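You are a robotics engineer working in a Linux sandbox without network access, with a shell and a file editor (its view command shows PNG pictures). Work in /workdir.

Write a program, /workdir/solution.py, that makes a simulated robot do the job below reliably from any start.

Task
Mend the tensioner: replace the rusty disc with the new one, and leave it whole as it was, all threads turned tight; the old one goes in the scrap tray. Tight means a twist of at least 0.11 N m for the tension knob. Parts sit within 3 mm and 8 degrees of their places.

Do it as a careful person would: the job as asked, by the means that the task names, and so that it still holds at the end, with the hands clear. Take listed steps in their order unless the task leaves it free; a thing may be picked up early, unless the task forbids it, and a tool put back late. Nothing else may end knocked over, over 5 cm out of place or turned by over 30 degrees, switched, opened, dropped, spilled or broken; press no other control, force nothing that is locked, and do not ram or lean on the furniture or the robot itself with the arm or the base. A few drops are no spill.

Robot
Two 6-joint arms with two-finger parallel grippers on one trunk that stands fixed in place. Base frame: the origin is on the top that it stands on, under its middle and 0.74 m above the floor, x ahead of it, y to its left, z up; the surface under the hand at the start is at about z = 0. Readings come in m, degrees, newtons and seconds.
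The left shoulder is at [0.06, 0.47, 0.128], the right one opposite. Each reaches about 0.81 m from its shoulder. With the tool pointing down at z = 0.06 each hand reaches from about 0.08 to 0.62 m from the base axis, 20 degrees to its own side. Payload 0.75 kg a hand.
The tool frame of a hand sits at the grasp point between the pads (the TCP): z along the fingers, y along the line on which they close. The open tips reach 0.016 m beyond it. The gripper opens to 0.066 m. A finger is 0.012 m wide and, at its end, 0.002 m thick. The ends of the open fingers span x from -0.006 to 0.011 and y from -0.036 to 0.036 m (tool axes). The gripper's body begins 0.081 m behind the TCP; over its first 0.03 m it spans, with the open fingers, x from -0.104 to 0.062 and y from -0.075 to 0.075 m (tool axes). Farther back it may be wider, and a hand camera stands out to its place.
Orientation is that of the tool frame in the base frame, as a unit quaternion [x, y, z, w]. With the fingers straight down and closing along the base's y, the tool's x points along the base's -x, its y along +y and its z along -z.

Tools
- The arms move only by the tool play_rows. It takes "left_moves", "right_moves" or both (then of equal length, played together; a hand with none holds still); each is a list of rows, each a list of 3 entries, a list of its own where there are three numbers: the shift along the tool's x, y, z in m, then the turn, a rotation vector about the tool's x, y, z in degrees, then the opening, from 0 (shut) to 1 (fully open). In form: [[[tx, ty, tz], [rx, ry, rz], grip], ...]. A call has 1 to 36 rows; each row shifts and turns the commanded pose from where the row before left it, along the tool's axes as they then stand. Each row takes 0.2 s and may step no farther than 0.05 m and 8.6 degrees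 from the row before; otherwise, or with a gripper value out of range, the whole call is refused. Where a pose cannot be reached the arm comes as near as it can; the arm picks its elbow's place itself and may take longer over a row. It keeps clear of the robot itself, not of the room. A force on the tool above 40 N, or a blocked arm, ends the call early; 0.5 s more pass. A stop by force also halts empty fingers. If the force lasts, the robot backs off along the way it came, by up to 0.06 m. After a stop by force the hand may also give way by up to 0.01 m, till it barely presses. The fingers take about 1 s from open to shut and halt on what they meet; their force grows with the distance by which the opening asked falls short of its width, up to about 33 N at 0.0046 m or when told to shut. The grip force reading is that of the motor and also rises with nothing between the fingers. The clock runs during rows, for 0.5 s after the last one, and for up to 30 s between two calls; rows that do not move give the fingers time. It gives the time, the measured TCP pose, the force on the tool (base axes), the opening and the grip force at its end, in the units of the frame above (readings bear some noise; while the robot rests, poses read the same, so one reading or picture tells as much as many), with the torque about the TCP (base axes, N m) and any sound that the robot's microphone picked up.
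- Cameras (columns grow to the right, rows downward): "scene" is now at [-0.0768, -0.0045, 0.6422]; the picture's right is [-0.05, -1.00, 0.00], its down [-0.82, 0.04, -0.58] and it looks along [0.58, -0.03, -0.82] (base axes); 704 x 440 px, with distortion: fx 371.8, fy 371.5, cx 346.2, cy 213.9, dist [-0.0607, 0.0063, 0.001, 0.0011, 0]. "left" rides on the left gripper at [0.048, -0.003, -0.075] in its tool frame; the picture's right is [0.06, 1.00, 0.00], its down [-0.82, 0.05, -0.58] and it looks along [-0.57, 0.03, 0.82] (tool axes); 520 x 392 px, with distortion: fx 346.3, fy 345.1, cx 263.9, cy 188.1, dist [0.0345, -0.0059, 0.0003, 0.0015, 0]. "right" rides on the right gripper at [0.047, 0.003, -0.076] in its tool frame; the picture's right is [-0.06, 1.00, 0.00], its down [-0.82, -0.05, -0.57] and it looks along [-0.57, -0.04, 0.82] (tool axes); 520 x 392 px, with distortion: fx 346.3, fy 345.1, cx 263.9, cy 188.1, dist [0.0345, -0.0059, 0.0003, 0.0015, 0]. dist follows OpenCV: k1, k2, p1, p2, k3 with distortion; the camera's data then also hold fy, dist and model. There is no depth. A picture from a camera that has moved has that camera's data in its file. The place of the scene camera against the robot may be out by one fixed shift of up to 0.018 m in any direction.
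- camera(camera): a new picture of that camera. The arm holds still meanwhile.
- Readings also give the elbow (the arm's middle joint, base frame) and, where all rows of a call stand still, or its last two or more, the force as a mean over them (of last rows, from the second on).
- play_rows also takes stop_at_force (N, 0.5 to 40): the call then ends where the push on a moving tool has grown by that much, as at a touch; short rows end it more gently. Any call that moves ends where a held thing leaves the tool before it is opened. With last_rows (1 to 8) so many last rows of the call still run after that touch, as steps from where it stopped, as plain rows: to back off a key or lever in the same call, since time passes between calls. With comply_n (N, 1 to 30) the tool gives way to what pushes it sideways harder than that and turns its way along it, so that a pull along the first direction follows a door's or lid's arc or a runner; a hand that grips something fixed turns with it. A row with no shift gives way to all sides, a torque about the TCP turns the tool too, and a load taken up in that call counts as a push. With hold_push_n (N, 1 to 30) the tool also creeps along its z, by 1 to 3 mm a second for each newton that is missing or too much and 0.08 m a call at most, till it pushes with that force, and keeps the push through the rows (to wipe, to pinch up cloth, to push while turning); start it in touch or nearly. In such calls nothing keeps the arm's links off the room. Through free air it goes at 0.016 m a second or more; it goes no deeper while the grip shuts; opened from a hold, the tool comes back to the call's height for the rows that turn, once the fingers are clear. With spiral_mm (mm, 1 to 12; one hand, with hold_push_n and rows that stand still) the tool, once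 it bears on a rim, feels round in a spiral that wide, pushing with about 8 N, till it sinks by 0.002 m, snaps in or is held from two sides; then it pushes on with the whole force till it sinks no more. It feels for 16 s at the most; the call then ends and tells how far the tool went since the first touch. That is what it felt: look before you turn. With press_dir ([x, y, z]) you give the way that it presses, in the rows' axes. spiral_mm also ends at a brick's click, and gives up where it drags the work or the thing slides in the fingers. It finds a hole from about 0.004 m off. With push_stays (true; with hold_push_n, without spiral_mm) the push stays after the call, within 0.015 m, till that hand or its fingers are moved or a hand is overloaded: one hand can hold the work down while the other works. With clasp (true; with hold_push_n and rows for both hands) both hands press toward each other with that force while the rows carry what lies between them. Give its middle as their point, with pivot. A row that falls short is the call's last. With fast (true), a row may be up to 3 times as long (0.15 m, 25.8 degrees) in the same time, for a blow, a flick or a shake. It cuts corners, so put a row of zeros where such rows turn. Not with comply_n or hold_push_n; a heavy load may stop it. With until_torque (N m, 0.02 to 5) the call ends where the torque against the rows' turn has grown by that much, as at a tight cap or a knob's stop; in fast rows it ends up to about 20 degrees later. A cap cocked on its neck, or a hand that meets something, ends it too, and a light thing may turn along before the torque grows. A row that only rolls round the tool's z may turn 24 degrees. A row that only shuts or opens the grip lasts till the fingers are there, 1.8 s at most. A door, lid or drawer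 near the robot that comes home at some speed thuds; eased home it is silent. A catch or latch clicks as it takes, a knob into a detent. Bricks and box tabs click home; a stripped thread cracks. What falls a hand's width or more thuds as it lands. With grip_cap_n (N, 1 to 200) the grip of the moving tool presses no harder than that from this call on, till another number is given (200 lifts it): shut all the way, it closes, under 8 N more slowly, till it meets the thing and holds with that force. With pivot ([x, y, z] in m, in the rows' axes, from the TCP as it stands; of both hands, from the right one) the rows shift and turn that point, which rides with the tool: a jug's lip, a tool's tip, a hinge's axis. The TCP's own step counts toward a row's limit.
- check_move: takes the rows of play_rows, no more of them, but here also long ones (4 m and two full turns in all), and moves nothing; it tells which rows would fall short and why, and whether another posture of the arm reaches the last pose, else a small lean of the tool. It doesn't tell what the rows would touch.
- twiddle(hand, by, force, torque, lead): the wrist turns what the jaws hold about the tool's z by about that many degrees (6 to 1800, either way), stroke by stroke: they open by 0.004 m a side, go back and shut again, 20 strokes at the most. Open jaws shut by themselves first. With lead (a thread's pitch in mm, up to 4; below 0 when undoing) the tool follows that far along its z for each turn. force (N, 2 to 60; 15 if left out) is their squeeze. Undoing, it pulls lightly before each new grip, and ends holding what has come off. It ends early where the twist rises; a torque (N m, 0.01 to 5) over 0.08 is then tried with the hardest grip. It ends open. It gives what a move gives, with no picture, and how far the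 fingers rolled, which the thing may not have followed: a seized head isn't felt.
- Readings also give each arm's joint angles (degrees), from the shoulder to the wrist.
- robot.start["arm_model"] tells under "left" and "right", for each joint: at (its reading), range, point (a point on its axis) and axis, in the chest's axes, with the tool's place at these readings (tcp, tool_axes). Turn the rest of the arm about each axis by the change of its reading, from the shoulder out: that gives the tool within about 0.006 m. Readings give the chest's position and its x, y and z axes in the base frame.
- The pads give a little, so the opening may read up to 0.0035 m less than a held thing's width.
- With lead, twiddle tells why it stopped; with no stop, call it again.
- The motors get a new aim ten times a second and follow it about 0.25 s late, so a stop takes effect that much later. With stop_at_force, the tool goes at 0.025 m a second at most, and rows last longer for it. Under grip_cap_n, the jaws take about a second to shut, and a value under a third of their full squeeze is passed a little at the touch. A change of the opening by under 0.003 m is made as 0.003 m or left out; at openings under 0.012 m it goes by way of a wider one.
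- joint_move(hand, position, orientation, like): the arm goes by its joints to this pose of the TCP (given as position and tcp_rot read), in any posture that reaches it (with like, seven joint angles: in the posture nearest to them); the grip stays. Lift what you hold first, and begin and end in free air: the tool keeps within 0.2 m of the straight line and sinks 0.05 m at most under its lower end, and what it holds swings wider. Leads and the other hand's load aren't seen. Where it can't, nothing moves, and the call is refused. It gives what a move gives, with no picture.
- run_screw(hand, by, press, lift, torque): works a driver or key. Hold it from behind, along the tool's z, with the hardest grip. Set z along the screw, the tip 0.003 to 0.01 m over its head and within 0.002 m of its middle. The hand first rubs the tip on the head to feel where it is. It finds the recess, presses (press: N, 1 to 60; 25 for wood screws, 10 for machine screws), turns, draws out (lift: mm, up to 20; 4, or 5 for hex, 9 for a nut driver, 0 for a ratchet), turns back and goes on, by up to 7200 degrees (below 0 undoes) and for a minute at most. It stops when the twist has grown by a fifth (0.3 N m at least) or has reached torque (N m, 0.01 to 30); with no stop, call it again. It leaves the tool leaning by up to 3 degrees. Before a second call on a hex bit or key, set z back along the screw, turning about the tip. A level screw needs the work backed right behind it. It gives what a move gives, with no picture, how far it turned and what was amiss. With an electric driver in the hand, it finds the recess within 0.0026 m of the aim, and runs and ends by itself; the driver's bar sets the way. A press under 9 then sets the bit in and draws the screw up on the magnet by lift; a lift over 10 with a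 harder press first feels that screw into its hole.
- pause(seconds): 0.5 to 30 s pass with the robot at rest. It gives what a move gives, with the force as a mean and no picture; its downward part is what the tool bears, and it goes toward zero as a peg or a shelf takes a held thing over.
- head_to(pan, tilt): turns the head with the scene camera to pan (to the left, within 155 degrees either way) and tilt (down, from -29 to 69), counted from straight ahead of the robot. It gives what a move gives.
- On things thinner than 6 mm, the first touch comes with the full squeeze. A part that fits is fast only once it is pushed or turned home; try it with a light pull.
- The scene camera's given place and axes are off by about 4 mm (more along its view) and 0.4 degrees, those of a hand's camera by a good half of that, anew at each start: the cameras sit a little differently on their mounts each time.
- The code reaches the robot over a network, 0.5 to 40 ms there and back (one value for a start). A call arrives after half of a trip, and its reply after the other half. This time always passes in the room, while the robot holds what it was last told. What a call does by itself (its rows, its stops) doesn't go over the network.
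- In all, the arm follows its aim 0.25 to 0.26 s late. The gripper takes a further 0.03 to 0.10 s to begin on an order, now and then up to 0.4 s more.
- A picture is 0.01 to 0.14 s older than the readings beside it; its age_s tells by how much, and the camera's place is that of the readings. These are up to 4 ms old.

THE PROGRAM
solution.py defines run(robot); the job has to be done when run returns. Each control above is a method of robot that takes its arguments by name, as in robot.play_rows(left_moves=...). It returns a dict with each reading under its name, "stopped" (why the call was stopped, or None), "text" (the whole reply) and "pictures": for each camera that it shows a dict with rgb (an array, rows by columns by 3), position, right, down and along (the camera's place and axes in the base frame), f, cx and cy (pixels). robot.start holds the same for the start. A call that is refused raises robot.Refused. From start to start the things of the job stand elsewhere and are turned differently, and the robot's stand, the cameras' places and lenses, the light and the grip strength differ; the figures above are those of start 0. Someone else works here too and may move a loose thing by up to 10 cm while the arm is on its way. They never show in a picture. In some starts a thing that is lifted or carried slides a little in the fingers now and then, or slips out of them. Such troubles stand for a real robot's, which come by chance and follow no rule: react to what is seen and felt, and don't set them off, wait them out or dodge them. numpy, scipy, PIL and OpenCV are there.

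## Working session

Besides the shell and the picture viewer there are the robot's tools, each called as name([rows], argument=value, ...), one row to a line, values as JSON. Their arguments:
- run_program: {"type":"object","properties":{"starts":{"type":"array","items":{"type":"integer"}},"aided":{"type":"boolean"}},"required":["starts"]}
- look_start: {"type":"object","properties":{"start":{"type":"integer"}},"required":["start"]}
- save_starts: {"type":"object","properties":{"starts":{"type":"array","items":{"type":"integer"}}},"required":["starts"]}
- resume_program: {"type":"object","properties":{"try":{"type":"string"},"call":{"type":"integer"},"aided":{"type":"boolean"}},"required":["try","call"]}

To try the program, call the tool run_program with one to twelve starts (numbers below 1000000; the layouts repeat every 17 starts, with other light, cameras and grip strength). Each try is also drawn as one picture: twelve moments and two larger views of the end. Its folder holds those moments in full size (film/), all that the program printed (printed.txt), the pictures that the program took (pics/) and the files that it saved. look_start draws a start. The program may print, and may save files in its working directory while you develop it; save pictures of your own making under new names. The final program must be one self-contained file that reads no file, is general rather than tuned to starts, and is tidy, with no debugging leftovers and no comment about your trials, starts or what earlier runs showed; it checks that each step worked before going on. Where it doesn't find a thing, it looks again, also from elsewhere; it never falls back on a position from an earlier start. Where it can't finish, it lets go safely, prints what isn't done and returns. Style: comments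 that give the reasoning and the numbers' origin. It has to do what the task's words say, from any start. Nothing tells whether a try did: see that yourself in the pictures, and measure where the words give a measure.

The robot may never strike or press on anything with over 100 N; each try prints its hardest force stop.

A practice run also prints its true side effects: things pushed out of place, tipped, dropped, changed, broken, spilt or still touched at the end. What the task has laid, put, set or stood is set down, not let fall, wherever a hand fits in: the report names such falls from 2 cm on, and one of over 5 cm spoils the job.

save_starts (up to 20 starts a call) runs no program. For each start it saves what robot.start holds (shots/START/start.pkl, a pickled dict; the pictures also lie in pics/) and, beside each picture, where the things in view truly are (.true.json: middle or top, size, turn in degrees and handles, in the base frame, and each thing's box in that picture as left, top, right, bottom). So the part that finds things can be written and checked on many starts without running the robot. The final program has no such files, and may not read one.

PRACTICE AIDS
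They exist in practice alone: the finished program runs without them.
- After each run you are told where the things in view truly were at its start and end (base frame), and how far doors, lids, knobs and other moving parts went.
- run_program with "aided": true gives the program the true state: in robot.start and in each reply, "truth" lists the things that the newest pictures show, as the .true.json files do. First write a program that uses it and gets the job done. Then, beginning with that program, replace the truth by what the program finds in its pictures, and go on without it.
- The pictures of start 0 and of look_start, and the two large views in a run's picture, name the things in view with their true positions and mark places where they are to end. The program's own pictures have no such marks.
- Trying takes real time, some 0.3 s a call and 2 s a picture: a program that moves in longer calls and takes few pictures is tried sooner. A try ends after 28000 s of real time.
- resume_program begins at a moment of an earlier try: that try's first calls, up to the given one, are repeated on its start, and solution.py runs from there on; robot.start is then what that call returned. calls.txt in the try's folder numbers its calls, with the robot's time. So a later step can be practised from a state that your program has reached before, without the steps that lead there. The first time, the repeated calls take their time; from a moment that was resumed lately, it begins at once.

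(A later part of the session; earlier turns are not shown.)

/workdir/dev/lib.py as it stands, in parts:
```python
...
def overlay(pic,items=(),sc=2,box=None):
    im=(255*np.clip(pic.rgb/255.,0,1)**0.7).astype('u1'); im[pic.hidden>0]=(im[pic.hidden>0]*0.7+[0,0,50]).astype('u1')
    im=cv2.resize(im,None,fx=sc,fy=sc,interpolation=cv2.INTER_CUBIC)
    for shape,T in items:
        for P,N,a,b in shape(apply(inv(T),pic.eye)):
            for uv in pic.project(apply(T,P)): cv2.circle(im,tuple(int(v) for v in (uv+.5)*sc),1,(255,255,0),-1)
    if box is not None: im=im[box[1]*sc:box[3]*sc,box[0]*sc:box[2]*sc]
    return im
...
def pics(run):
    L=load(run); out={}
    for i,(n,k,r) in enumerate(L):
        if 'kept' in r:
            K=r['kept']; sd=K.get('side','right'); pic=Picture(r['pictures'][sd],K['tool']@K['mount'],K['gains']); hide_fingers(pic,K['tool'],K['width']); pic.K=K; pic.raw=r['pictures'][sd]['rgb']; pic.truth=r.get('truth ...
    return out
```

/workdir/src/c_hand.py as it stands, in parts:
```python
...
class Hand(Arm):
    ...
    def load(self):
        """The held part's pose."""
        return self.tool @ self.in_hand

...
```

```bash
cd /workdir; for s in 409 416; do echo == $s; grep -B14 -A3 HITCH runs/020_start$s/dbg.txt | cut -c1-170; done; echo == 400; sed -n '/step 4/,/step 5/p' runs/020_start400/dbg.txt | grep -v "       move" | cut -c1-150; grep -H "in tray" runs/020*/dbg.txt; grep -H '!!' runs/020*/dbg.txt | grep -v "torque\|force" | cut -c1-220
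```

```text
== 409
216   deck [-0.32  0.16 -0.02] [ 0.    0.   -0.37] 44 0.4 [nan 1.  0.9]
216   in hand [ 0.1  -0.06 19.75] [-0.1  -0.05 19.98] 14 0.4
217        move r 5 [-0.06  1.39  1.8 ] F [ 0.1  0.8 -1.1] 
218        move r 4 [-0.26 -0.01 -0.9 ] F [ 0.8  0.1 -0.1] 
219        move r 4 [ 0.64 -0.11  1.2 ] F [-0.4 -0.7 -0.6] 
220        move r 4 [-0.46 -0.31 -0.5 ] F [ 1.   1.2 -0.2] 
221 !! play_rows 343.0 ["stopped in row 9 (right hand): the force on the tool changed by as much as was asked; the commanded pose now lies on the row's line, as far along
221        move r 17 [ 0.74  1.29 -7.2 ] F [-1.5 -2.2 -1.6] *
221   probe knob 0.7964
222   spiral 7.798 [-3.1 -1.9  5.3]
224        move r 4 [-0.66 -0.86  2.37] F [-0.4  0.   1.2] 
226        move r 4 [0.24 1.14 5.97] F [-0.4 -0.3 -0.2] 
227        move r 4 [-0.96 -0.76  4.37] F [0.8 1.8 0.6] 
228        move r 4 [0.84 0.94 4.67] F [ 0.   0.6 -0.6] 
228 HITCH the right hand does not come to its place
229        move r 6 [0.2  1.   3.67] F [ 0.4  0.  -0.5] *
231        move r 13 [ 2.1  -1.6   0.87] F [-0.6  0.3  0.1] 
233        move r 15 [-6.21  1.35  5.52] F [-0.3  0.2 -0.9] 
== 416
82        move r 22 [-0.68  1.76 -0.28] F [-1.5 -1.9 -1.8] 
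83   deck [0.11 0.28 0.15] [-0.01 -0.    0.04] 71 0.54 [nan  1.  1.]
84        move r 10 [-0.46  0.82 -1.18] F [1.1 1.6 0.4] 
85        move r 4 [-0.26  0.92  0.92] F [-0.4 -0.3 -1.9] 
86        move r 4 [1.34 0.32 0.92] F [ 1.4  1.9 -0.1] 
87        move r 4 [1.44 0.52 0.82] F [-1.4 -2.3 -1. ] 
88   grip rusty disc 155.8 [ 1.64  0.12 -0.18] w 0.0296 F [-1.6 -1.5 -0.3]
89        move r 9 [-0.63 -0.08 -0.67] F [-1.8 -3.9 -0.5] *
90   lower disc 0.03213278
91        move r 9 [-0.07 -0.72  0.5 ] F [-1.1 -1.3 -0.1] *
93        move r 4 [-0.96 -0.88 -1.68] F [-0.3 -1.9 -1.8] 
94        move r 4 [-1.06 -1.88 -1.38] F [0.8 2.4 0.3] 
95        move r 4 [-0.86 -0.38 -0.38] F [2.  2.4 1. ] 
96        move r 4 [1.84 2.62 3.62] F [ 0.5  0.  -0.6] 
96 HITCH the right hand does not come to its place
97        move r 11 [-1.41  1.58 -0.62] F [1.3 1.8 0.4] *
98        move r 14 [2.6  1.9  0.26] F [-0.4 -1.3 -1.2] 
100        move r 17 [ 0.31 -1.78  2.93] F [-1.9 -4.3 -2.2] 
== 400
83 === step 4 133.6
85   deck [0.02 0.34 0.06] [-0.    0.   -0.08] 75 0.47 [nan 1.  0.9]
89   grip rusty disc 142.8 [-0.19  0.4  -0.31] w 0.0297 F [ 1.6 -2.3  2.5]
91   lower disc 0.023527244
98   grip rusty disc 155.6 [-0.59  0.4   1.59] w 0.0294 F [1.7 1.4 0.1]
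100   lower disc 0.02573357
107   grip rusty disc 168.0 [-1.39  0.5  -0.81] w 0.0294 F [-0.4 -1.7  0.1]
109   lower disc 0.028555412
116   grip rusty disc 180.2 [-0.89  0.5   1.39] w 0.029 F [1.7 1.7 0.6]
118   lower disc 0.020394748
120 HITCH the two discs do not part
125   skew right [ 0.56 -2.67  3.03] [0.   0.   0.09] [ 0.21 -0.22 -0.27] [0. 0. 1. 0.]
127   skew right [ 0.52 -2.69  3.15] [0.   0.   0.24] [ 0.7  -0.97 -0.15] [0. 0. 1. 0.]
129   skew right [ 0.49 -2.61  3.36] [0.   0.   0.08] [ 0.07 -0.11  0.16] [0. 0. 1. 0.]
129   survey [0.2643, -0.0951, 0.009] [0.0, 0.0, 0.0057] new [0.182, -0.276, 0.019]
131   deck [0.51 0.2  0.05] [-0.  -0.  -0.6] 68 0.48 [nan 1.  0.9]
136   grip rusty disc 208.7 [-1.31  0.62 -0.78] w 0.0284 F [-0.5 -0.8  0.4]
138   lower disc 0.383017
139   park rusty disc [0.198, 0.0, 0.009] -0.5961
141   in hand [ 4.72  0.   15.6 ] [ 4.58 -0.   15.06] 34 1.0
144   touch [ 0.38 -0.15  0.29] F [-0.6  1.2  2.5]
147   seen rusty disc 8.1689 [ 0.42 -0.26 -0.53] 48 1.0
151   skew left [0.41 1.79 0.  ] [0.   0.   1.65] [-3.73 -0.24 -1.65] [0. 0. 0. 0.]
153   skew left [0.47 1.68 0.23] [0.   0.   1.15] [-4.07 -0.1   0.5 ] [0. 0. 0. 0.]
153   fetch rusty disc left [0.1981, -0.0001, 0.0082] -0.5961 0.0 0.0053
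155   seen rusty disc 9.4213 [-0.85  3.13  1.25] 48 1.0
157   seen rusty disc 9.2881 [-0.14  0.38 -0.13] 48 1.0
159   seen rusty disc 9.004 [ 0.18  0.09 -0.28] 48 1.0
163   touch [-0.97 -1.12 -0.09] F [-1.4  1.8  0. ]
165   grip rusty disc 250.6 [-2.27 -0.92 -1.09] w 0.0284 F [ 0.4 -2.1 -1.6]
167   in hand [ 5.55 -0.   15.95] [ 5.43  0.04 15.66] 35 1.0
169   tray [0.2518, 0.141, 0.013] -0.5961 0.0163 1.0
172   touch [-1.89 -0.1  -0.89] F [-1.2  0.2  2. ]
175   in tray 1.0 1.0
175 === step 5 264.4
runs/020_start400/dbg.txt:175   in tray 1.0 1.0
runs/020_start404/dbg.txt:133   in tray 1.0 1.0
runs/020_start405/dbg.txt:141   in tray 1.0 1.0
runs/020_start407/dbg.txt:138   in tray 1.0 1.0
runs/020_start408/dbg.txt:124   in tray 1.0 1.0
runs/020_start409/dbg.txt:127   in tray 1.0 1.0
runs/020_start410/dbg.txt:129   in tray 1.0 1.0
runs/020_start411/dbg.txt:148   in tray 1.0 1.0
runs/020_start413/dbg.txt:131   in tray 1.0 1.0
runs/020_start414/dbg.txt:132   in tray 1.0 1.0
runs/020_start415/dbg.txt:144   in tray 1.0 1.0
runs/020_start416/dbg.txt:150   in tray 1.0 1.0
runs/020_start414/dbg.txt:215 !! play_rows 330.4 ['stopped in row 4 (right hand): it sank and bears again, or is held from two sides; the commanded pose is now the measured one']
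runs/020_start415/dbg.txt:183 !! play_rows 294.8 ['stopped in row 4 (right hand): it sank and bears again, or is held from two sides; the commanded pose is now the measured one']
```

```bash
cd /workdir && for f in runs/01[789]*/dbg.txt runs/020*/dbg.txt; do grep -v "       move" $f | grep -B1 "lower disc" | grep -v '^--' | paste - - | sed "s|^|$(basename $(dirname $f)) |" | grep "grip rusty"; done | awk '{print}' | sed 's/ grip rusty disc//; s/lower disc//' | cut -c1-130 | sort -t$'\t' -k2.5 | awk -F'\t' '{split($2,a," "); print (a[2]>0.15?"ok   ":"CLING"), $1}' | sort | head -90
```

```text
CLING 018_start206 90   145.1 [-0.3  -0.35  0.17] w 0.0297 F [1.4 0.5 0.5]
CLING 018_start207 94   149.5 [-0.48 -0.24 -0.8 ] w 0.0296 F [-0.7 -1.6  0. ]
CLING 018_start211 102   167.9 [-0.   -0.37 -0.3 ] w 0.0296 F [0.  0.3 0.1]
CLING 018_start213 102   160.7 [-1.12  0.68 -0.2 ] w 0.0288 F [-0.3  0.3 -0.5]
CLING 018_start213 111   172.8 [-0.72  0.48 -0.2 ] w 0.0283 F [ 2.   0.6 -0.7]
CLING 018_start213 88   141.9 [-1.22  0.88 -0.4 ] w 0.0295 F [0.5 1.3 0. ]
CLING 018_start213 94   150.0 [-1.42  0.78 -0.2 ] w 0.0293 F [ 1.2  0.  -0.1]
CLING 018_start219 87   146.6 [-0.14 -0.16 -0.5 ] w 0.0297 F [ 0.1  3.1 -0.4]
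CLING 019_start301 86   148.3 [-0.77  0.15 -0.52] w 0.0298 F [0.9 1.1 1.4]
CLING 019_start305 141   228.9 [ 0.32 -0.04 -0.35] w 0.0298 F [1.7 1.6 0.9]
CLING 019_start308 97   165.0 [ 0.2  -0.19 -0.43] w 0.0296 F [1.9 3.3 0.9]
CLING 019_start309 129   210.2 [-0.49  0.3  -0.69] w 0.0293 F [1.5 1.7 1.8]
CLING 019_start309 135   218.6 [0.21 0.3  0.01] w 0.0293 F [-0.2 -1.1  0.2]
CLING 020_start400 107   168.0 [-1.39  0.5  -0.81] w 0.0294 F [-0.4 -1.7  0.1]
CLING 020_start400 116   180.2 [-0.89  0.5   1.39] w 0.029 F [1.7 1.7 0.6]
CLING 020_start400 89   142.8 [-0.19  0.4  -0.31] w 0.0297 F [ 1.6 -2.3  2.5]
CLING 020_start400 98   155.6 [-0.59  0.4   1.59] w 0.0294 F [1.7 1.4 0.1]
CLING 020_start404 87   143.6 [-0.28  0.42 -0.21] w 0.0296 F [ 0.9  0.7 -0.3]
CLING 020_start405 94   155.5 [-0.63 -0.17 -1.18] w 0.0296 F [-0.1  0.1  1.2]
CLING 020_start407 86   138.6 [ 0.69  0.41 -0.21] w 0.0297 F [0.4 2.  0.1]
CLING 020_start407 95   151.3 [-1.01 -0.49 -1.11] w 0.0297 F [-0.8 -2.2  0.3]
CLING 020_start410 85   140.6 [-0.35  0.12 -0.52] w 0.0296 F [-0.8 -0.7 -0.6]
CLING 020_start411 99   155.9 [-0.7   0.02  1.1 ] w 0.0298 F [2.3 2.3 1.8]
CLING 020_start414 83   136.8 [ 0.08  0.27 -0.55] w 0.0296 F [-0.4 -0.4 -0.2]
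CLING 020_start416 88   155.8 [ 1.64  0.12 -0.18] w 0.0296 F [-1.6 -1.5 -0.3]
ok    018_start200 90   158.7 [-0.16 -0.09 -0.2 ] w 0.0297 F [ 0.2 -0.5  0.6]
ok    018_start204 85   143.8 [-0.16  0.35 -0.13] w 0.0298 F [ 0.8  1.3 -0.1]
ok    018_start205 86   141.1 [ 0.14 -0.11  0.43] w 0.0296 F [ 0.2  1.5 -0.5]
ok    018_start206 99   157.5 [0.5  0.55 0.17] w 0.0295 F [ 1.1  2.4 -0.2]
ok    018_start207 101   158.9 [ 0.62 -0.34 -0.5 ] w 0.0296 F [-0.8 -2.2  0.5]
ok    018_start208 107   182.0 [ 0.72 -0.26 -0.34] w 0.0297 F [-0.3 -1.8  0. ]
ok    018_start209 93   163.6 [ 0.33 -0.02 -0.13] w 0.0298 F [-0.6 -3.2  0. ]
ok    018_start210 97   159.0 [-0.42  0.1  -0.67] w 0.0298 F [-0.9 -1.   0.6]
ok    018_start211 110   179.1 [ 0.4  -0.17 -0.2 ] w 0.0296 F [-0.6  0.2 -0.1]
ok    018_start212 91   160.8 [-0.39 -0.16 -0.76] w 0.0297 F [-1.4 -1.2  0. ]
ok    018_start213 130   199.3 [-0.29  0.71 -1.09] w 0.0283 F [-2.7 -3.5  1.3]
ok    018_start219 96   159.0 [ 0.06 -0.96  0.4 ] w 0.0295 F [ 0.7  2.2 -0.2]
ok    019_start300 116   194.1 [0.22 0.21 0.02] w 0.0294 F [-0.5 -0.5  0.1]
ok    019_start300 90   155.7 [0.55 0.17 0.22] w 0.0297 F [-0.3 -0.2  0.2]
ok    019_start301 95   160.5 [ 0.23  0.25 -0.72] w 0.0298 F [-0.6 -0.8  0.6]
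ok    019_start302 153   252.8 [1.01 0.43 0.57] w 0.0297 F [ 0.2  0.5 -0.5]
ok    019_start303 167   272.9 [0.31 0.87 0.76] w 0.0297 F [-1.  -2.2 -0.4]
ok    019_start305 167   268.3 [ 0.3   0.02 -0.66] w 0.0298 F [-1.5 -1.7 -0.4]
ok    019_start307 114   187.3 [0.18 0.74 0.32] w 0.0297 F [-0.2 -0.2 -0.4]
ok    019_start307 88   149.0 [ 0.13  0.35 -0.51] w 0.0297 F [-0.3 -1.   0. ]
ok    019_start308 104   174.8 [-0.1  -0.29  0.07] w 0.0296 F [ 1.4  2.2 -0.3]
ok    019_start309 141   226.8 [-0.39  0.1   0.01] w 0.0292 F [ 0.  -0.5 -0.5]
ok    019_start309 167   267.9 [-1.21  0.55 -0.47] w 0.0284 F [-0.2  0.2  0.5]
ok    019_start309 194   307.8 [-0.5   0.63  0.4 ] w 0.0286 F [ 0.5  0.2 -0.3]
ok    019_start311 88   155.0 [-0.3   0.21  0.65] w 0.0298 F [-0.2  1.3  0.8]
ok    020_start400 136   208.7 [-1.31  0.62 -0.78] w 0.0284 F [-0.5 -0.8  0.4]
ok    020_start404 94   153.3 [-0.28  0.02 -0.51] w 0.0296 F [1.4 0.  0.3]
ok    020_start405 101   165.1 [-0.23  0.23 -0.38] w 0.0296 F [0.1 0.6 0.1]
ok    020_start407 101   159.8 [-0.21 -0.19 -0.21] w 0.0297 F [-0.6 -0.2  0.1]
ok    020_start408 85   137.9 [ 0.56 -0.08  0.34] w 0.0297 F [-0.4 -0.7  0.1]
ok    020_start409 89   145.6 [ 0.17  0.13 -0.14] w 0.0295 F [-0.2 -0.8 -0.4]
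ok    020_start410 91   149.5 [-0.15 -0.58 -0.42] w 0.0296 F [-0.2  0.1 -0.1]
ok    020_start411 108   168.4 [-0.    0.62 -1.8 ] w 0.0298 F [ 1.3  0.5 -0.1]
ok    020_start413 90   143.6 [ 0.79 -0.3  -0.59] w 0.0297 F [ 0.5  1.2 -0.5]
ok    020_start414 91   148.2 [ 0.28 -0.23  0.05] w 0.0296 F [-0.7 -0.7  0.3]
ok    020_start415 105   171.9 [ 0.02 -0.27 -0.12] w 0.0296 F [ 0.9  2.3 -0.1]
ok    020_start416 110   188.3 [ 0.76 -0.43 -0.5 ] w 0.0296 F [-1.5 -0.5  0.1]
```

```bash
cd /workdir && grep -h "lower disc" runs/01[89]*/dbg.txt runs/020*/dbg.txt | awk '{printf "%.2f ", $4}' | tr ' ' '\n' | sort -n | tr '\n' ' '; cat > /tmp/t4.py <<'EOF'
import sys; sys.path.insert(0,'/workdir/dev')
from lib import *
ims=[]
for run,ns in (('020_start400',(91,100,118,138)),('020_start407',(88,97,103)),('020_start408',(87,))):
    P=pics(run)
    for n in ns:
        pic=P[n]; pic.hidden[:]=0
        ims.append(overlay(pic,sc=3,box=(170,150,350,330)))
cv2.imwrite('/tmp/v.png',np.vstack([np.hstack(ims[i:i+4]) for i in (0,4)])[...,::-1])
EOF
python /tmp/t4.py
```

```text
0.01 0.02 0.02 0.02 0.02 0.02 0.02 0.02 0.02 0.02 0.02 0.03 0.03 0.03 0.03 0.03 0.03 0.03 0.03 0.03 0.03 0.03 0.03 0.03 0.03 0.04 0.31 0.31 0.32 0.32 0.32 0.32 0.33 0.34 0.34 0.35 0.35 0.35 0.35 0.36 0.36 0.36 0.37 0.37 0.37 0.37 0.38 0.38 0.38 0.38 0.38 0.38 0.38 0.38 0.38 0.38 0.38 0.39 0.39 0.39 0.39 0.40 0.40 0.41 0.41 0.44 
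```

View /tmp/v.png

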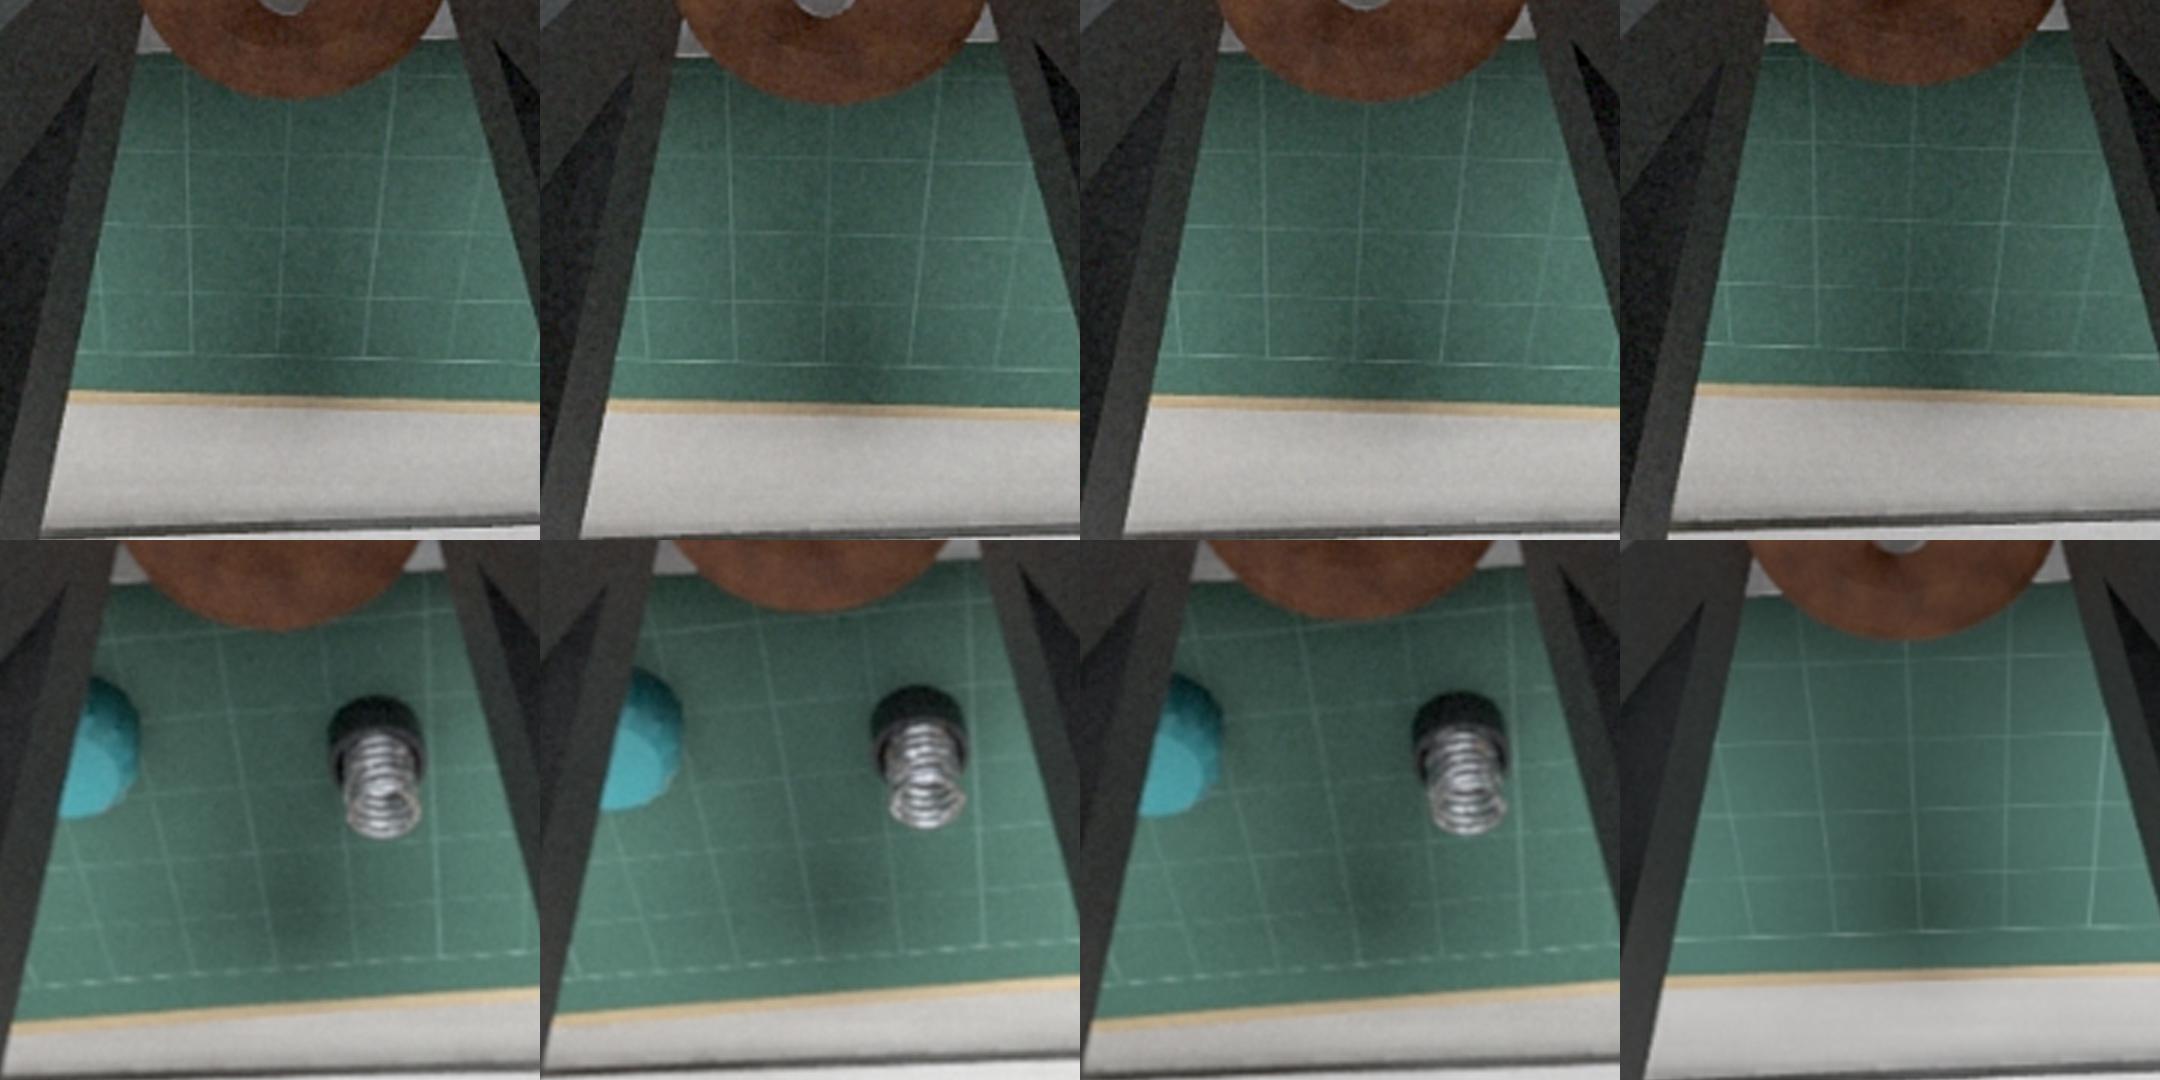

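```bash
cd /workdir && sed -i 's/sc=3,box=(170,150,350,330)/sc=2,box=(170,20,360,210)/' /tmp/t4.py && python /tmp/t4.py
```

```text
(no output)
```

View /tmp/v.png

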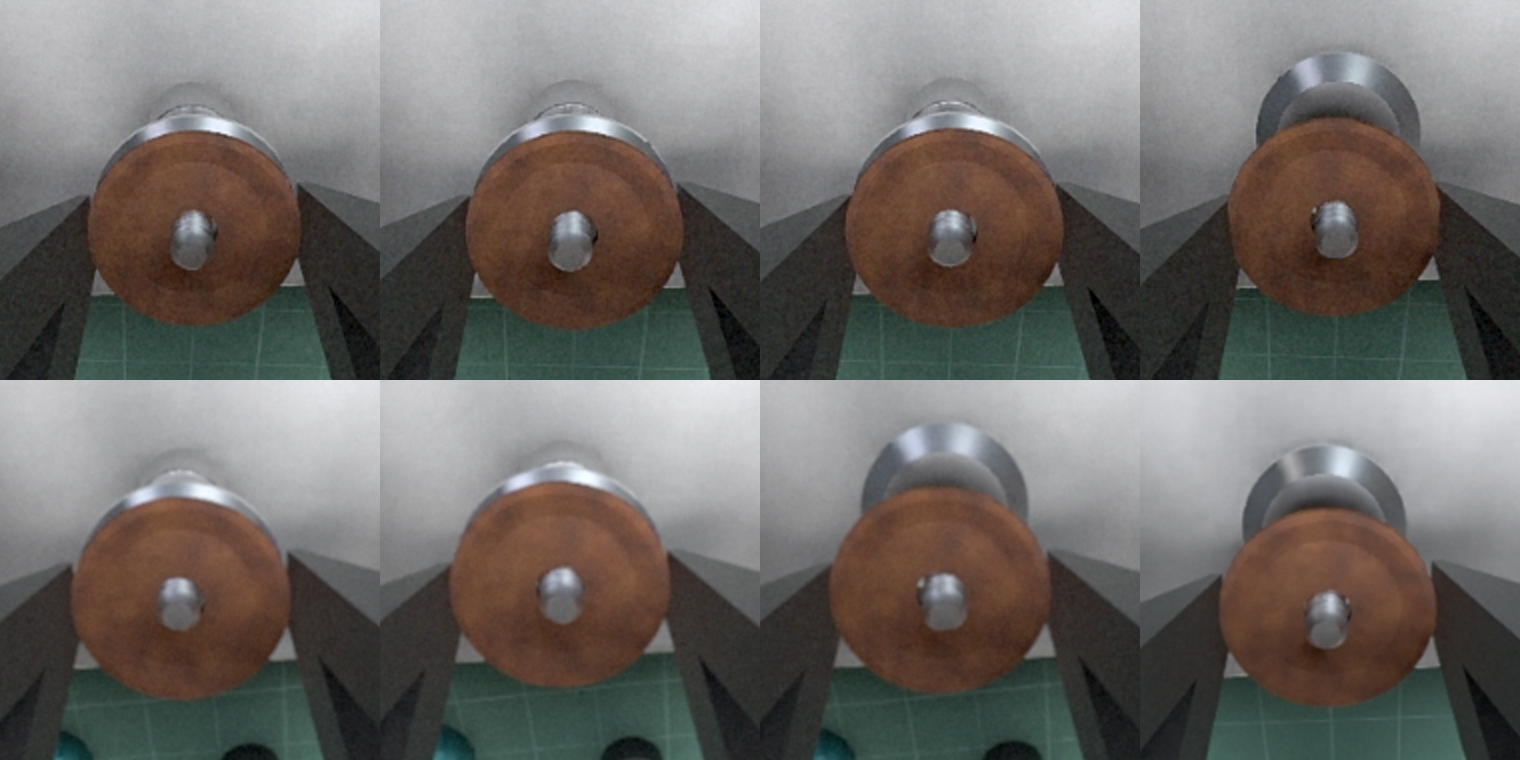

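```bash
cd /workdir && for s in 405 407 409 410 411; do echo == $s; sed -n '/step 7/,$p' runs/020_start$s/dbg.txt | grep -v "       move\|  deck\|in hand\|seen\|!!" | cut -c1-120 | grep -v "probe\|fetch" | tail -22; done
```

```text
== 405
238   grip knob 373.2 [ 0.51 -0.53  0.43] w 0.0262 F [-0.6  2.6  0.4]
240   stroke 377.6 76.2 [0.9 0.1 4.2] [-0.1   0.03  0.01] 0.0255
245   grip knob 384.6 [ 0.01 -0.91  0.4 ] w 0.0262 F [ 0.1  1.9 -0.4]
247   stroke 388.9 75.2667 [ 1.3 -0.6 -0.5] [-0.01  0.    0.  ] 0.0262
253   grip knob 397.3 [0.85 0.1  0.34] w 0.0258 F [ 0.   2.  -0.5]
255   stroke 401.5 74.3333 [0.5 1.9 1.9] [-0.13  0.04  0.02] 0.0258
260   grip knob 408.4 [ 0.74  0.22 -0.42] w 0.0255 F [ 0.1  0.7 -0.6]
263   stroke 420.0 73.4 [1.5 1.2 0.3] [-0.18  0.22  0.  ] 0.0251
271   grip knob 430.9 [0.89 0.21 0.03] w 0.0262 F [-1.4 -0.1 -0.6]
273   torque stop 14.4444 [ 0.11 -0.03 -0.14]
275     twist 15.3551 [-0.23  0.01  0.07] [-1.3 -3.5  5.8] 0.0258
276     twist 17.9184 [-0.21 -0.11  0.1 ] [-1.  -3.2 -0.1] 0.0258
277     twist 20.3005 [-0.06  0.11  0.13] [-0.9 -2.5 -0.8] 0.0258
278     twist 22.8136 [-0.21 -0.08  0.15] [ 0.1 -2.1  0.5] 0.0258
279     twist 25.3919 [-0.21 -0.04  0.14] [-0.1 -1.2 -0.4] 0.0255
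280     twist 27.9532 [-0.15 -0.09  0.11] [ 0.2 -0.8 -0.1] 0.0255
281     twist 30.5246 [-0.2  -0.12  0.1 ] [ 0.  -0.4  0.3] 0.0255
282     twist 32.9471 [-0.2  -0.19  0.08] [ 0.4 -0.5 -0.7] 0.0251
283     twist 35.3782 [-0.1   0.05  0.16] [1.2 0.5 0.9] 0.0251
284     twist 37.7333 [-0.2  -0.01  0.21] [ 1.6 -0.5  3.2] 0.0251
285     twist 40.0174 [-0.22  0.09  0.22] [-0.4 -1.2  0.8] 0.0251
289   knob height 72.8264 34
== 407
221   grip knob 327.6 [ 0.98  0.04 -0.19] w 0.0252 F [1.3 1.4 0.6]
234   grip knob 348.6 [ 0.1   0.31 -0.04] w 0.0257 F [0.7 0.5 0.3]
236   stroke 352.9 78.0667 [2.8 0.5 0.6] [-0.06  0.14  0.01] 0.0254
244   grip knob 363.8 [-0.23 -0.49 -0.67] w 0.0265 F [ 0.6  1.5 -0.5]
246   stroke 368.0 77.1333 [0.5 2.1 0.3] [-0.06  0.06 -0.01] 0.0265
252   grip knob 376.2 [ 0.89  0.21 -0.59] w 0.0265 F [0.2 2.1 0.1]
254   stroke 380.4 76.2 [-0.5 -0.5  3.4] [-0.1   0.1   0.01] 0.0265
261   grip knob 390.1 [ 0.77 -0.64 -0.32] w 0.0254 F [0.  2.1 1.6]
263   stroke 394.3 75.2667 [ 0.1 -0.4  2.3] [-0.07  0.06 -0.01] 0.0254
268   grip knob 401.4 [ 1.03  0.5  -0.36] w 0.0265 F [ 0.2  0.1 -1.9]
270   stroke 405.8 74.3333 [1.4 1.  0. ] [-0.08 -0.06  0.03] 0.0263
277   grip knob 415.2 [-0.01 -0.52 -0.43] w 0.0263 F [ 0.6 -1.4  0.3]
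280   stroke 425.3 73.4 [ 0.9  0.8 -0.3] [-0.05  0.01  0.  ] 0.0263
285   grip knob 432.0 [ 0.43 -0.89 -0.17] w 0.0252 F [ 1.6  1.7 -1.1]
287   torque stop 15.9438 [ 0.19 -0.02 -0.12]
289     twist 16.6298 [-0.3   0.04  0.11] [ 1.1 -0.4  2.3] 0.025
290     twist 19.2555 [-0.22  0.03  0.12] [ 1.2 -0.9  2.3] 0.025
291     twist 21.8088 [-0.4   0.01  0.16] [0.5 0.1 1.5] 0.025
292     twist 24.2776 [-0.47  0.04  0.14] [0.3 0.8 0.9] 0.025
293     twist 26.5901 [-0.37  0.03  0.17] [0.2 0.3 0.4] 0.025
294     twist 29.0307 [-0.39  0.07  0.28] [-0.2 -0.8  0.1] 0.025
298   knob height 72.9745 31
== 409
243   grip knob 392.8 [ 0.55  0.39 -1.04] w 0.0263 F [ 0.2 -0.3 -1.3]
245   stroke 397.1 78.0667 [ 0.7  1.1 -0.4] [-0.07  0.07  0.01] 0.0259
252   grip knob 406.8 [ 0.45  0.05 -0.12] w 0.0266 F [ 1.4  1.5 -1. ]
254   stroke 411.1 77.1333 [0.3 2.1 0.6] [-0.07  0.13  0.03] 0.0263
259   grip knob 418.0 [ 0.21 -0.23 -0.39] w 0.0259 F [0.9 1.3 0.1]
261   stroke 422.3 76.2 [ 0.  -1.2  5.1] [-0.12  0.12  0.01] 0.0256
266   grip knob 429.3 [ 0.51 -0.26 -0.66] w 0.0263 F [-0.1 -1.  -0.4]
268   stroke 434.0 75.2667 [3.6 4.  0.1] [-0.09  0.06  0.01] 0.0256
274   grip knob 442.5 [ 0.46 -0.22 -0.62] w 0.0263 F [-1.1 -0.9 -0.7]
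276   stroke 446.8 74.3333 [ 1.1  1.3 -0.3] [-0.11  0.12 -0.01] 0.0263
281   grip knob 453.4 [ 0.33 -0.13 -1.08] w 0.0263 F [0.  1.8 0.2]
284   stroke 463.8 73.4 [-2.1 -1.8  0.9] [0.08 0.01 0.02] 0.0263
289   grip knob 470.5 [ 0.46  0.13 -1.14] w 0.0252 F [ 1.3  2.2 -0.5]
291   torque stop 9.035 [ 0.13 -0.04 -0.13]
293     twist 9.7701 [-0.21 -0.01  0.09] [ 4.2  5.5 -7.5] 0.0248
294     twist 12.5402 [0.09 0.11 0.14] [ 3.6  5.3 -7.4] 0.0248
295     twist 15.0159 [-0.11  0.03  0.13] [ 4.5  5.3 -7.3] 0.0248
296     twist 17.3108 [-0.15  0.04  0.1 ] [ 3.2  5.6 -7.2] 0.0248
297     twist 19.607 [-0.16  0.01  0.14] [ 3.2  5.1 -6.4] 0.0248
298     twist 22.1847 [-0.12  0.07  0.2 ] [ 2.7  5.5 -7.2] 0.0248
299     twist 24.5865 [-0.15  0.06  0.23] [ 4.3  4.3 -4.4] 0.0248
303   knob height 73.3705 31
== 410
218   grip knob 334.1 [ 0.06 -0.16  0.2 ] w 0.0263 F [ 1.3  1.  -0.6]
220   stroke 338.4 77.1333 [ 0.9  1.2 -0.1] [-0.15  0.09  0.02] 0.0263
225   grip knob 345.4 [ 0.55  0.21 -0.09] w 0.0255 F [1.  2.9 0.3]
227   stroke 349.6 76.2 [0.7 0.3 0.4] [-0.12  0.    0.03] 0.0252
234   grip knob 359.4 [ 0.4  -0.41 -0.23] w 0.0263 F [-1.   1.1 -0.8]
236   stroke 363.7 75.2667 [1.4 2.6 0.5] [-0.1   0.09  0.02] 0.0263
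242   grip knob 371.8 [-0.09 -0.65  0.35] w 0.0265 F [ 3.1  3.4 -0.3]
244   stroke 376.3 74.3333 [-0.7  0.2  0.8] [-0.02  0.06  0.05] 0.0263
249   grip knob 383.4 [-0.11 -0.33 -0.08] w 0.0252 F [-0.2 -0.6 -0.2]
252   stroke 393.7 73.4 [ 0.2  0.7 -0.5] [-0.09 -0.07  0.03] 0.025
257   grip knob 400.4 [0.17 0.03 0.01] w 0.0257 F [0.4 0.2 0.3]
259   torque stop 7.2322 [-0.02 -0.01 -0.14]
261     twist 8.9873 [-0.17  0.16  0.1 ] [-0.2 -1.2  4.6] 0.0247
262     twist 11.4483 [-0.15  0.11  0.08] [ 0.6 -1.4  4.9] 0.0247
263     twist 14.1401 [-0.15  0.21  0.09] [ 0.5 -1.1  1.2] 0.0247
264     twist 16.2939 [-0.17  0.19  0.09] [ 1.4 -1.4  3.5] 0.0247
265     twist 18.8523 [-0.03  0.18  0.13] [ 0.6 -1.7  1.3] 0.0247
266     twist 21.3928 [-0.04  0.23  0.12] [ 1.  -1.1  0.7] 0.0247
267     twist 23.5057 [-0.18 -0.11  0.2 ] [ 0.3 -0.2  0.3] 0.0247
268     twist 25.815 [-0.14 -0.07  0.23] [ 0.8 -0.8  0.4] 0.0247
269     twist 28.6462 [-0.05  0.03  0.18] [-0.4 -1.9  0.4] 0.0247
273   knob height 73.0193 38
== 411
242   stroke 372.8 77.1333 [1.  1.4 0.2] [0.01 0.09 0.03] 0.0265
250   grip knob 383.9 [-0.23  0.07 -0.38] w 0.0254 F [1.8 1.7 0. ]
252   stroke 388.2 76.2 [-0.8  0.  -0.1] [-0.01  0.12 -0.01] 0.0254
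257   grip knob 395.0 [-0.32 -0.18 -0.76] w 0.0263 F [0.9 1.1 1. ]
259   stroke 399.2 75.2667 [0.1 1.  5.7] [-0.1   0.06  0.02] 0.0263
267   grip knob 410.3 [0.6  0.27 0.9 ] w 0.0263 F [-0.2  2.3  0.6]
269   stroke 414.6 74.3333 [0.7 1.5 7.4] [-0.16  0.06  0.02] 0.0263
275   grip knob 422.9 [-0.18 -0.04 -0.34] w 0.0252 F [-0.3 -0.4 -0.1]
278   stroke 433.1 73.4 [-0.6  0.8 -0.9] [ 0.08 -0.16  0.04] 0.0252
283   grip knob 439.9 [-0.45 -0.51 -0.74] w 0.0259 F [0.6 2.1 4.9]
285   torque stop -4.3981 [ 0.03  0.24 -0.11]
287     twist -3.3983 [0.06 0.27 0.09] [ 0.3 -0.4  0.1] 0.025
288     twist -0.6911 [0.15 0.19 0.09] [-0.4 -1.4  0.2] 0.025
289     twist 1.7792 [0.01 0.16 0.12] [-1.1 -1.4 -0.1] 0.025
290     twist 4.3052 [0.03 0.14 0.14] [ 0.3 -0.5 -0.3] 0.025
291     twist 6.7443 [0.15 0.15 0.13] [-0.4 -1.5 -0.4] 0.025
292     twist 8.9767 [-0.06 -0.11  0.14] [-0.8  1.1  1.1] 0.025
293     twist 11.2007 [-0.17 -0.09  0.19] [ 1.1  1.8 -0.3] 0.025
294     twist 13.8649 [-0.09 -0.13  0.18] [-0.7 -0.4 -0.6] 0.025
295     twist 15.9294 [-0.08 -0.08  0.18] [-1.6 -1.   0.3] 0.025
296     twist 18.5973 [-0.09 -0.05  0.28] [-0.9 -0.3  0. ] 0.025
300   knob height 73.4779 32
```

```bash
cd /workdir && cat > /tmp/t5.py <<'EOF'
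import sys; sys.path.insert(0,'/workdir/dev')
from lib import *
L=load('020_start409')
for i in (221,222,223):
    print(i,{k:(v if 'moves' not in k else len(v)) for k,v in L[i][1].items()}); print('\n'.join(l[:400] for l in L[i][2]['text'].split('\n') if not l.startswith(('left_','chest','head')))[:1500]); print()
EOF
python /tmp/t5.py; grep -h -A4 "  spiral" runs/01[89]*/dbg.txt runs/020*/dbg.txt | cut -c1-110 | head -70; for r in 018 019 020; do echo $r $(grep -h "  probe" runs/${r}*/dbg.txt | wc -l) $(grep -h "  spiral" runs/${r}*/dbg.txt | wc -l); done
```

```text
221 {'right_moves': 17, 'stop_at_force': 4}
time: 343.0
right_position: [0.2643, -0.1223, 0.1135]
right_tcp_rot: [0.022, 1.0, -0.002, -0.01]
right_contact_force: [-1.5, -2.2, -1.6]
right_ft_torque: [0.09, -0.1, 0.0]
right_grip_width: 0.0259
right_finger_force: 18.9
right_joint angles: [59.1, 12.2, 0.0, 96.4, 1.0, 72.2, 61.2]
right_elbow: [0.1219, -0.3659, 0.4092]
right joints allow a turn about the tool's z of: [110.0, -230.0]
stopped in row 9 (right hand): the force on the tool changed by as much as was asked; the commanded pose now lies on the row's line, as far along as the tool got

222 {'right_moves': 4, 'hold_push_n': 5, 'spiral_mm': 4}
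time: 361.0
right_position: [0.2644, -0.122, 0.1065]
right_tcp_rot: [0.022, 1.0, 0.005, -0.01]
right_contact_force: [-3.1, -1.9, 5.3]
right_mean force: [0.12, -1.03, 6.14]
right_ft_torque: [-0.08, 0.17, 0.02]
right_grip_width: 0.0248
right_finger_force: 18.2
right_joint angles: [58.9, 12.3, 0.0, 97.6, 1.4, 70.2, 60.9]
right_elbow: [0.1231, -0.3659, 0.4091]
right joints allow a turn about the tool's z of: [110.0, -230.0]
the right tool went since the first touch: [-0.0004, -0.0005, -0.0026]

223 {'right_moves': 2}
time: 362.1
right_position: [0.2655, -0.1226, 0.1028]
right_tcp_rot: [0.021, 1.0, -0.001, -0.01]
right_contact_force: [-0.1, -0.9, 0.1]
right_mean force: [-1.47, -1.73, 2.75]
right_ft_torque: [-0.03, 0.04, -0.01]
right_grip_width: 0.0349
right_finger_force: 0.0
right_joint angles: [58.9, 12.8, 0.0, 97.6, 1.0, 70.2, 60.9]
right_elbow: [0.1241, -0.3631, 0.407]
right joints allow a turn about the tool's z of: [110.0, -230.0]

302   spiral 38.576 [-0.9 -1.3 -1.1]
303        move r 3 [ 0.9   0.3  -0.96] F [ 5.9  4.4 -2.4] *
304        move r 4 [ 0.8   0.2  -3.16] F [-0.8 -6.6  3.6] *
305        move r 5 [ 0.5  -0.2  -6.06] F [-0.1 -8.1  6.8] *
306   touch [ 0.5  -0.1   0.94] F [1.3 1.  2.5]
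--
222   spiral 7.798 [-3.1 -1.9  5.3]
224        move r 4 [-0.66 -0.86  2.37] F [-0.4  0.   1.2] 
226        move r 4 [0.24 1.14 5.97] F [-0.4 -0.3 -0.2] 
227        move r 4 [-0.96 -0.76  4.37] F [0.8 1.8 0.6] 
228        move r 4 [0.84 0.94 4.67] F [ 0.   0.6 -0.6] 
--
215   spiral 4.7155 [-0.9 -1.2 -1.6]
217        move r 4 [0.28 1.46 0.27] F [1.  0.4 0.1] 
219        move r 4 [ 0.88 -0.54 -2.23] F [ 0.3  1.9 -0.2] 
220        move r 4 [ 0.78 -0.24 -1.33] F [-1.2 -1.4 -2. ] 
221        move r 4 [ 0.18 -0.64 -1.03] F [ 0.3  1.  -0.3] 
--
183   spiral 38.1535 [-1.1  0.7  4.4]
184        move r 3 [ 0.37 -0.09 -1.23] F [1.5 2.5 1.1] *
185        move r 4 [ 0.37  0.01 -3.73] F [-2.7 -2.9  2.3] *
186        move r 5 [ 0.27 -0.09 -6.53] F [-3.6 -4.1  6.3] *
187   touch [0.37 0.01 0.37] F [-1.5 -0.4  5.6]
018 60 0
019 41 1
020 66 3
```

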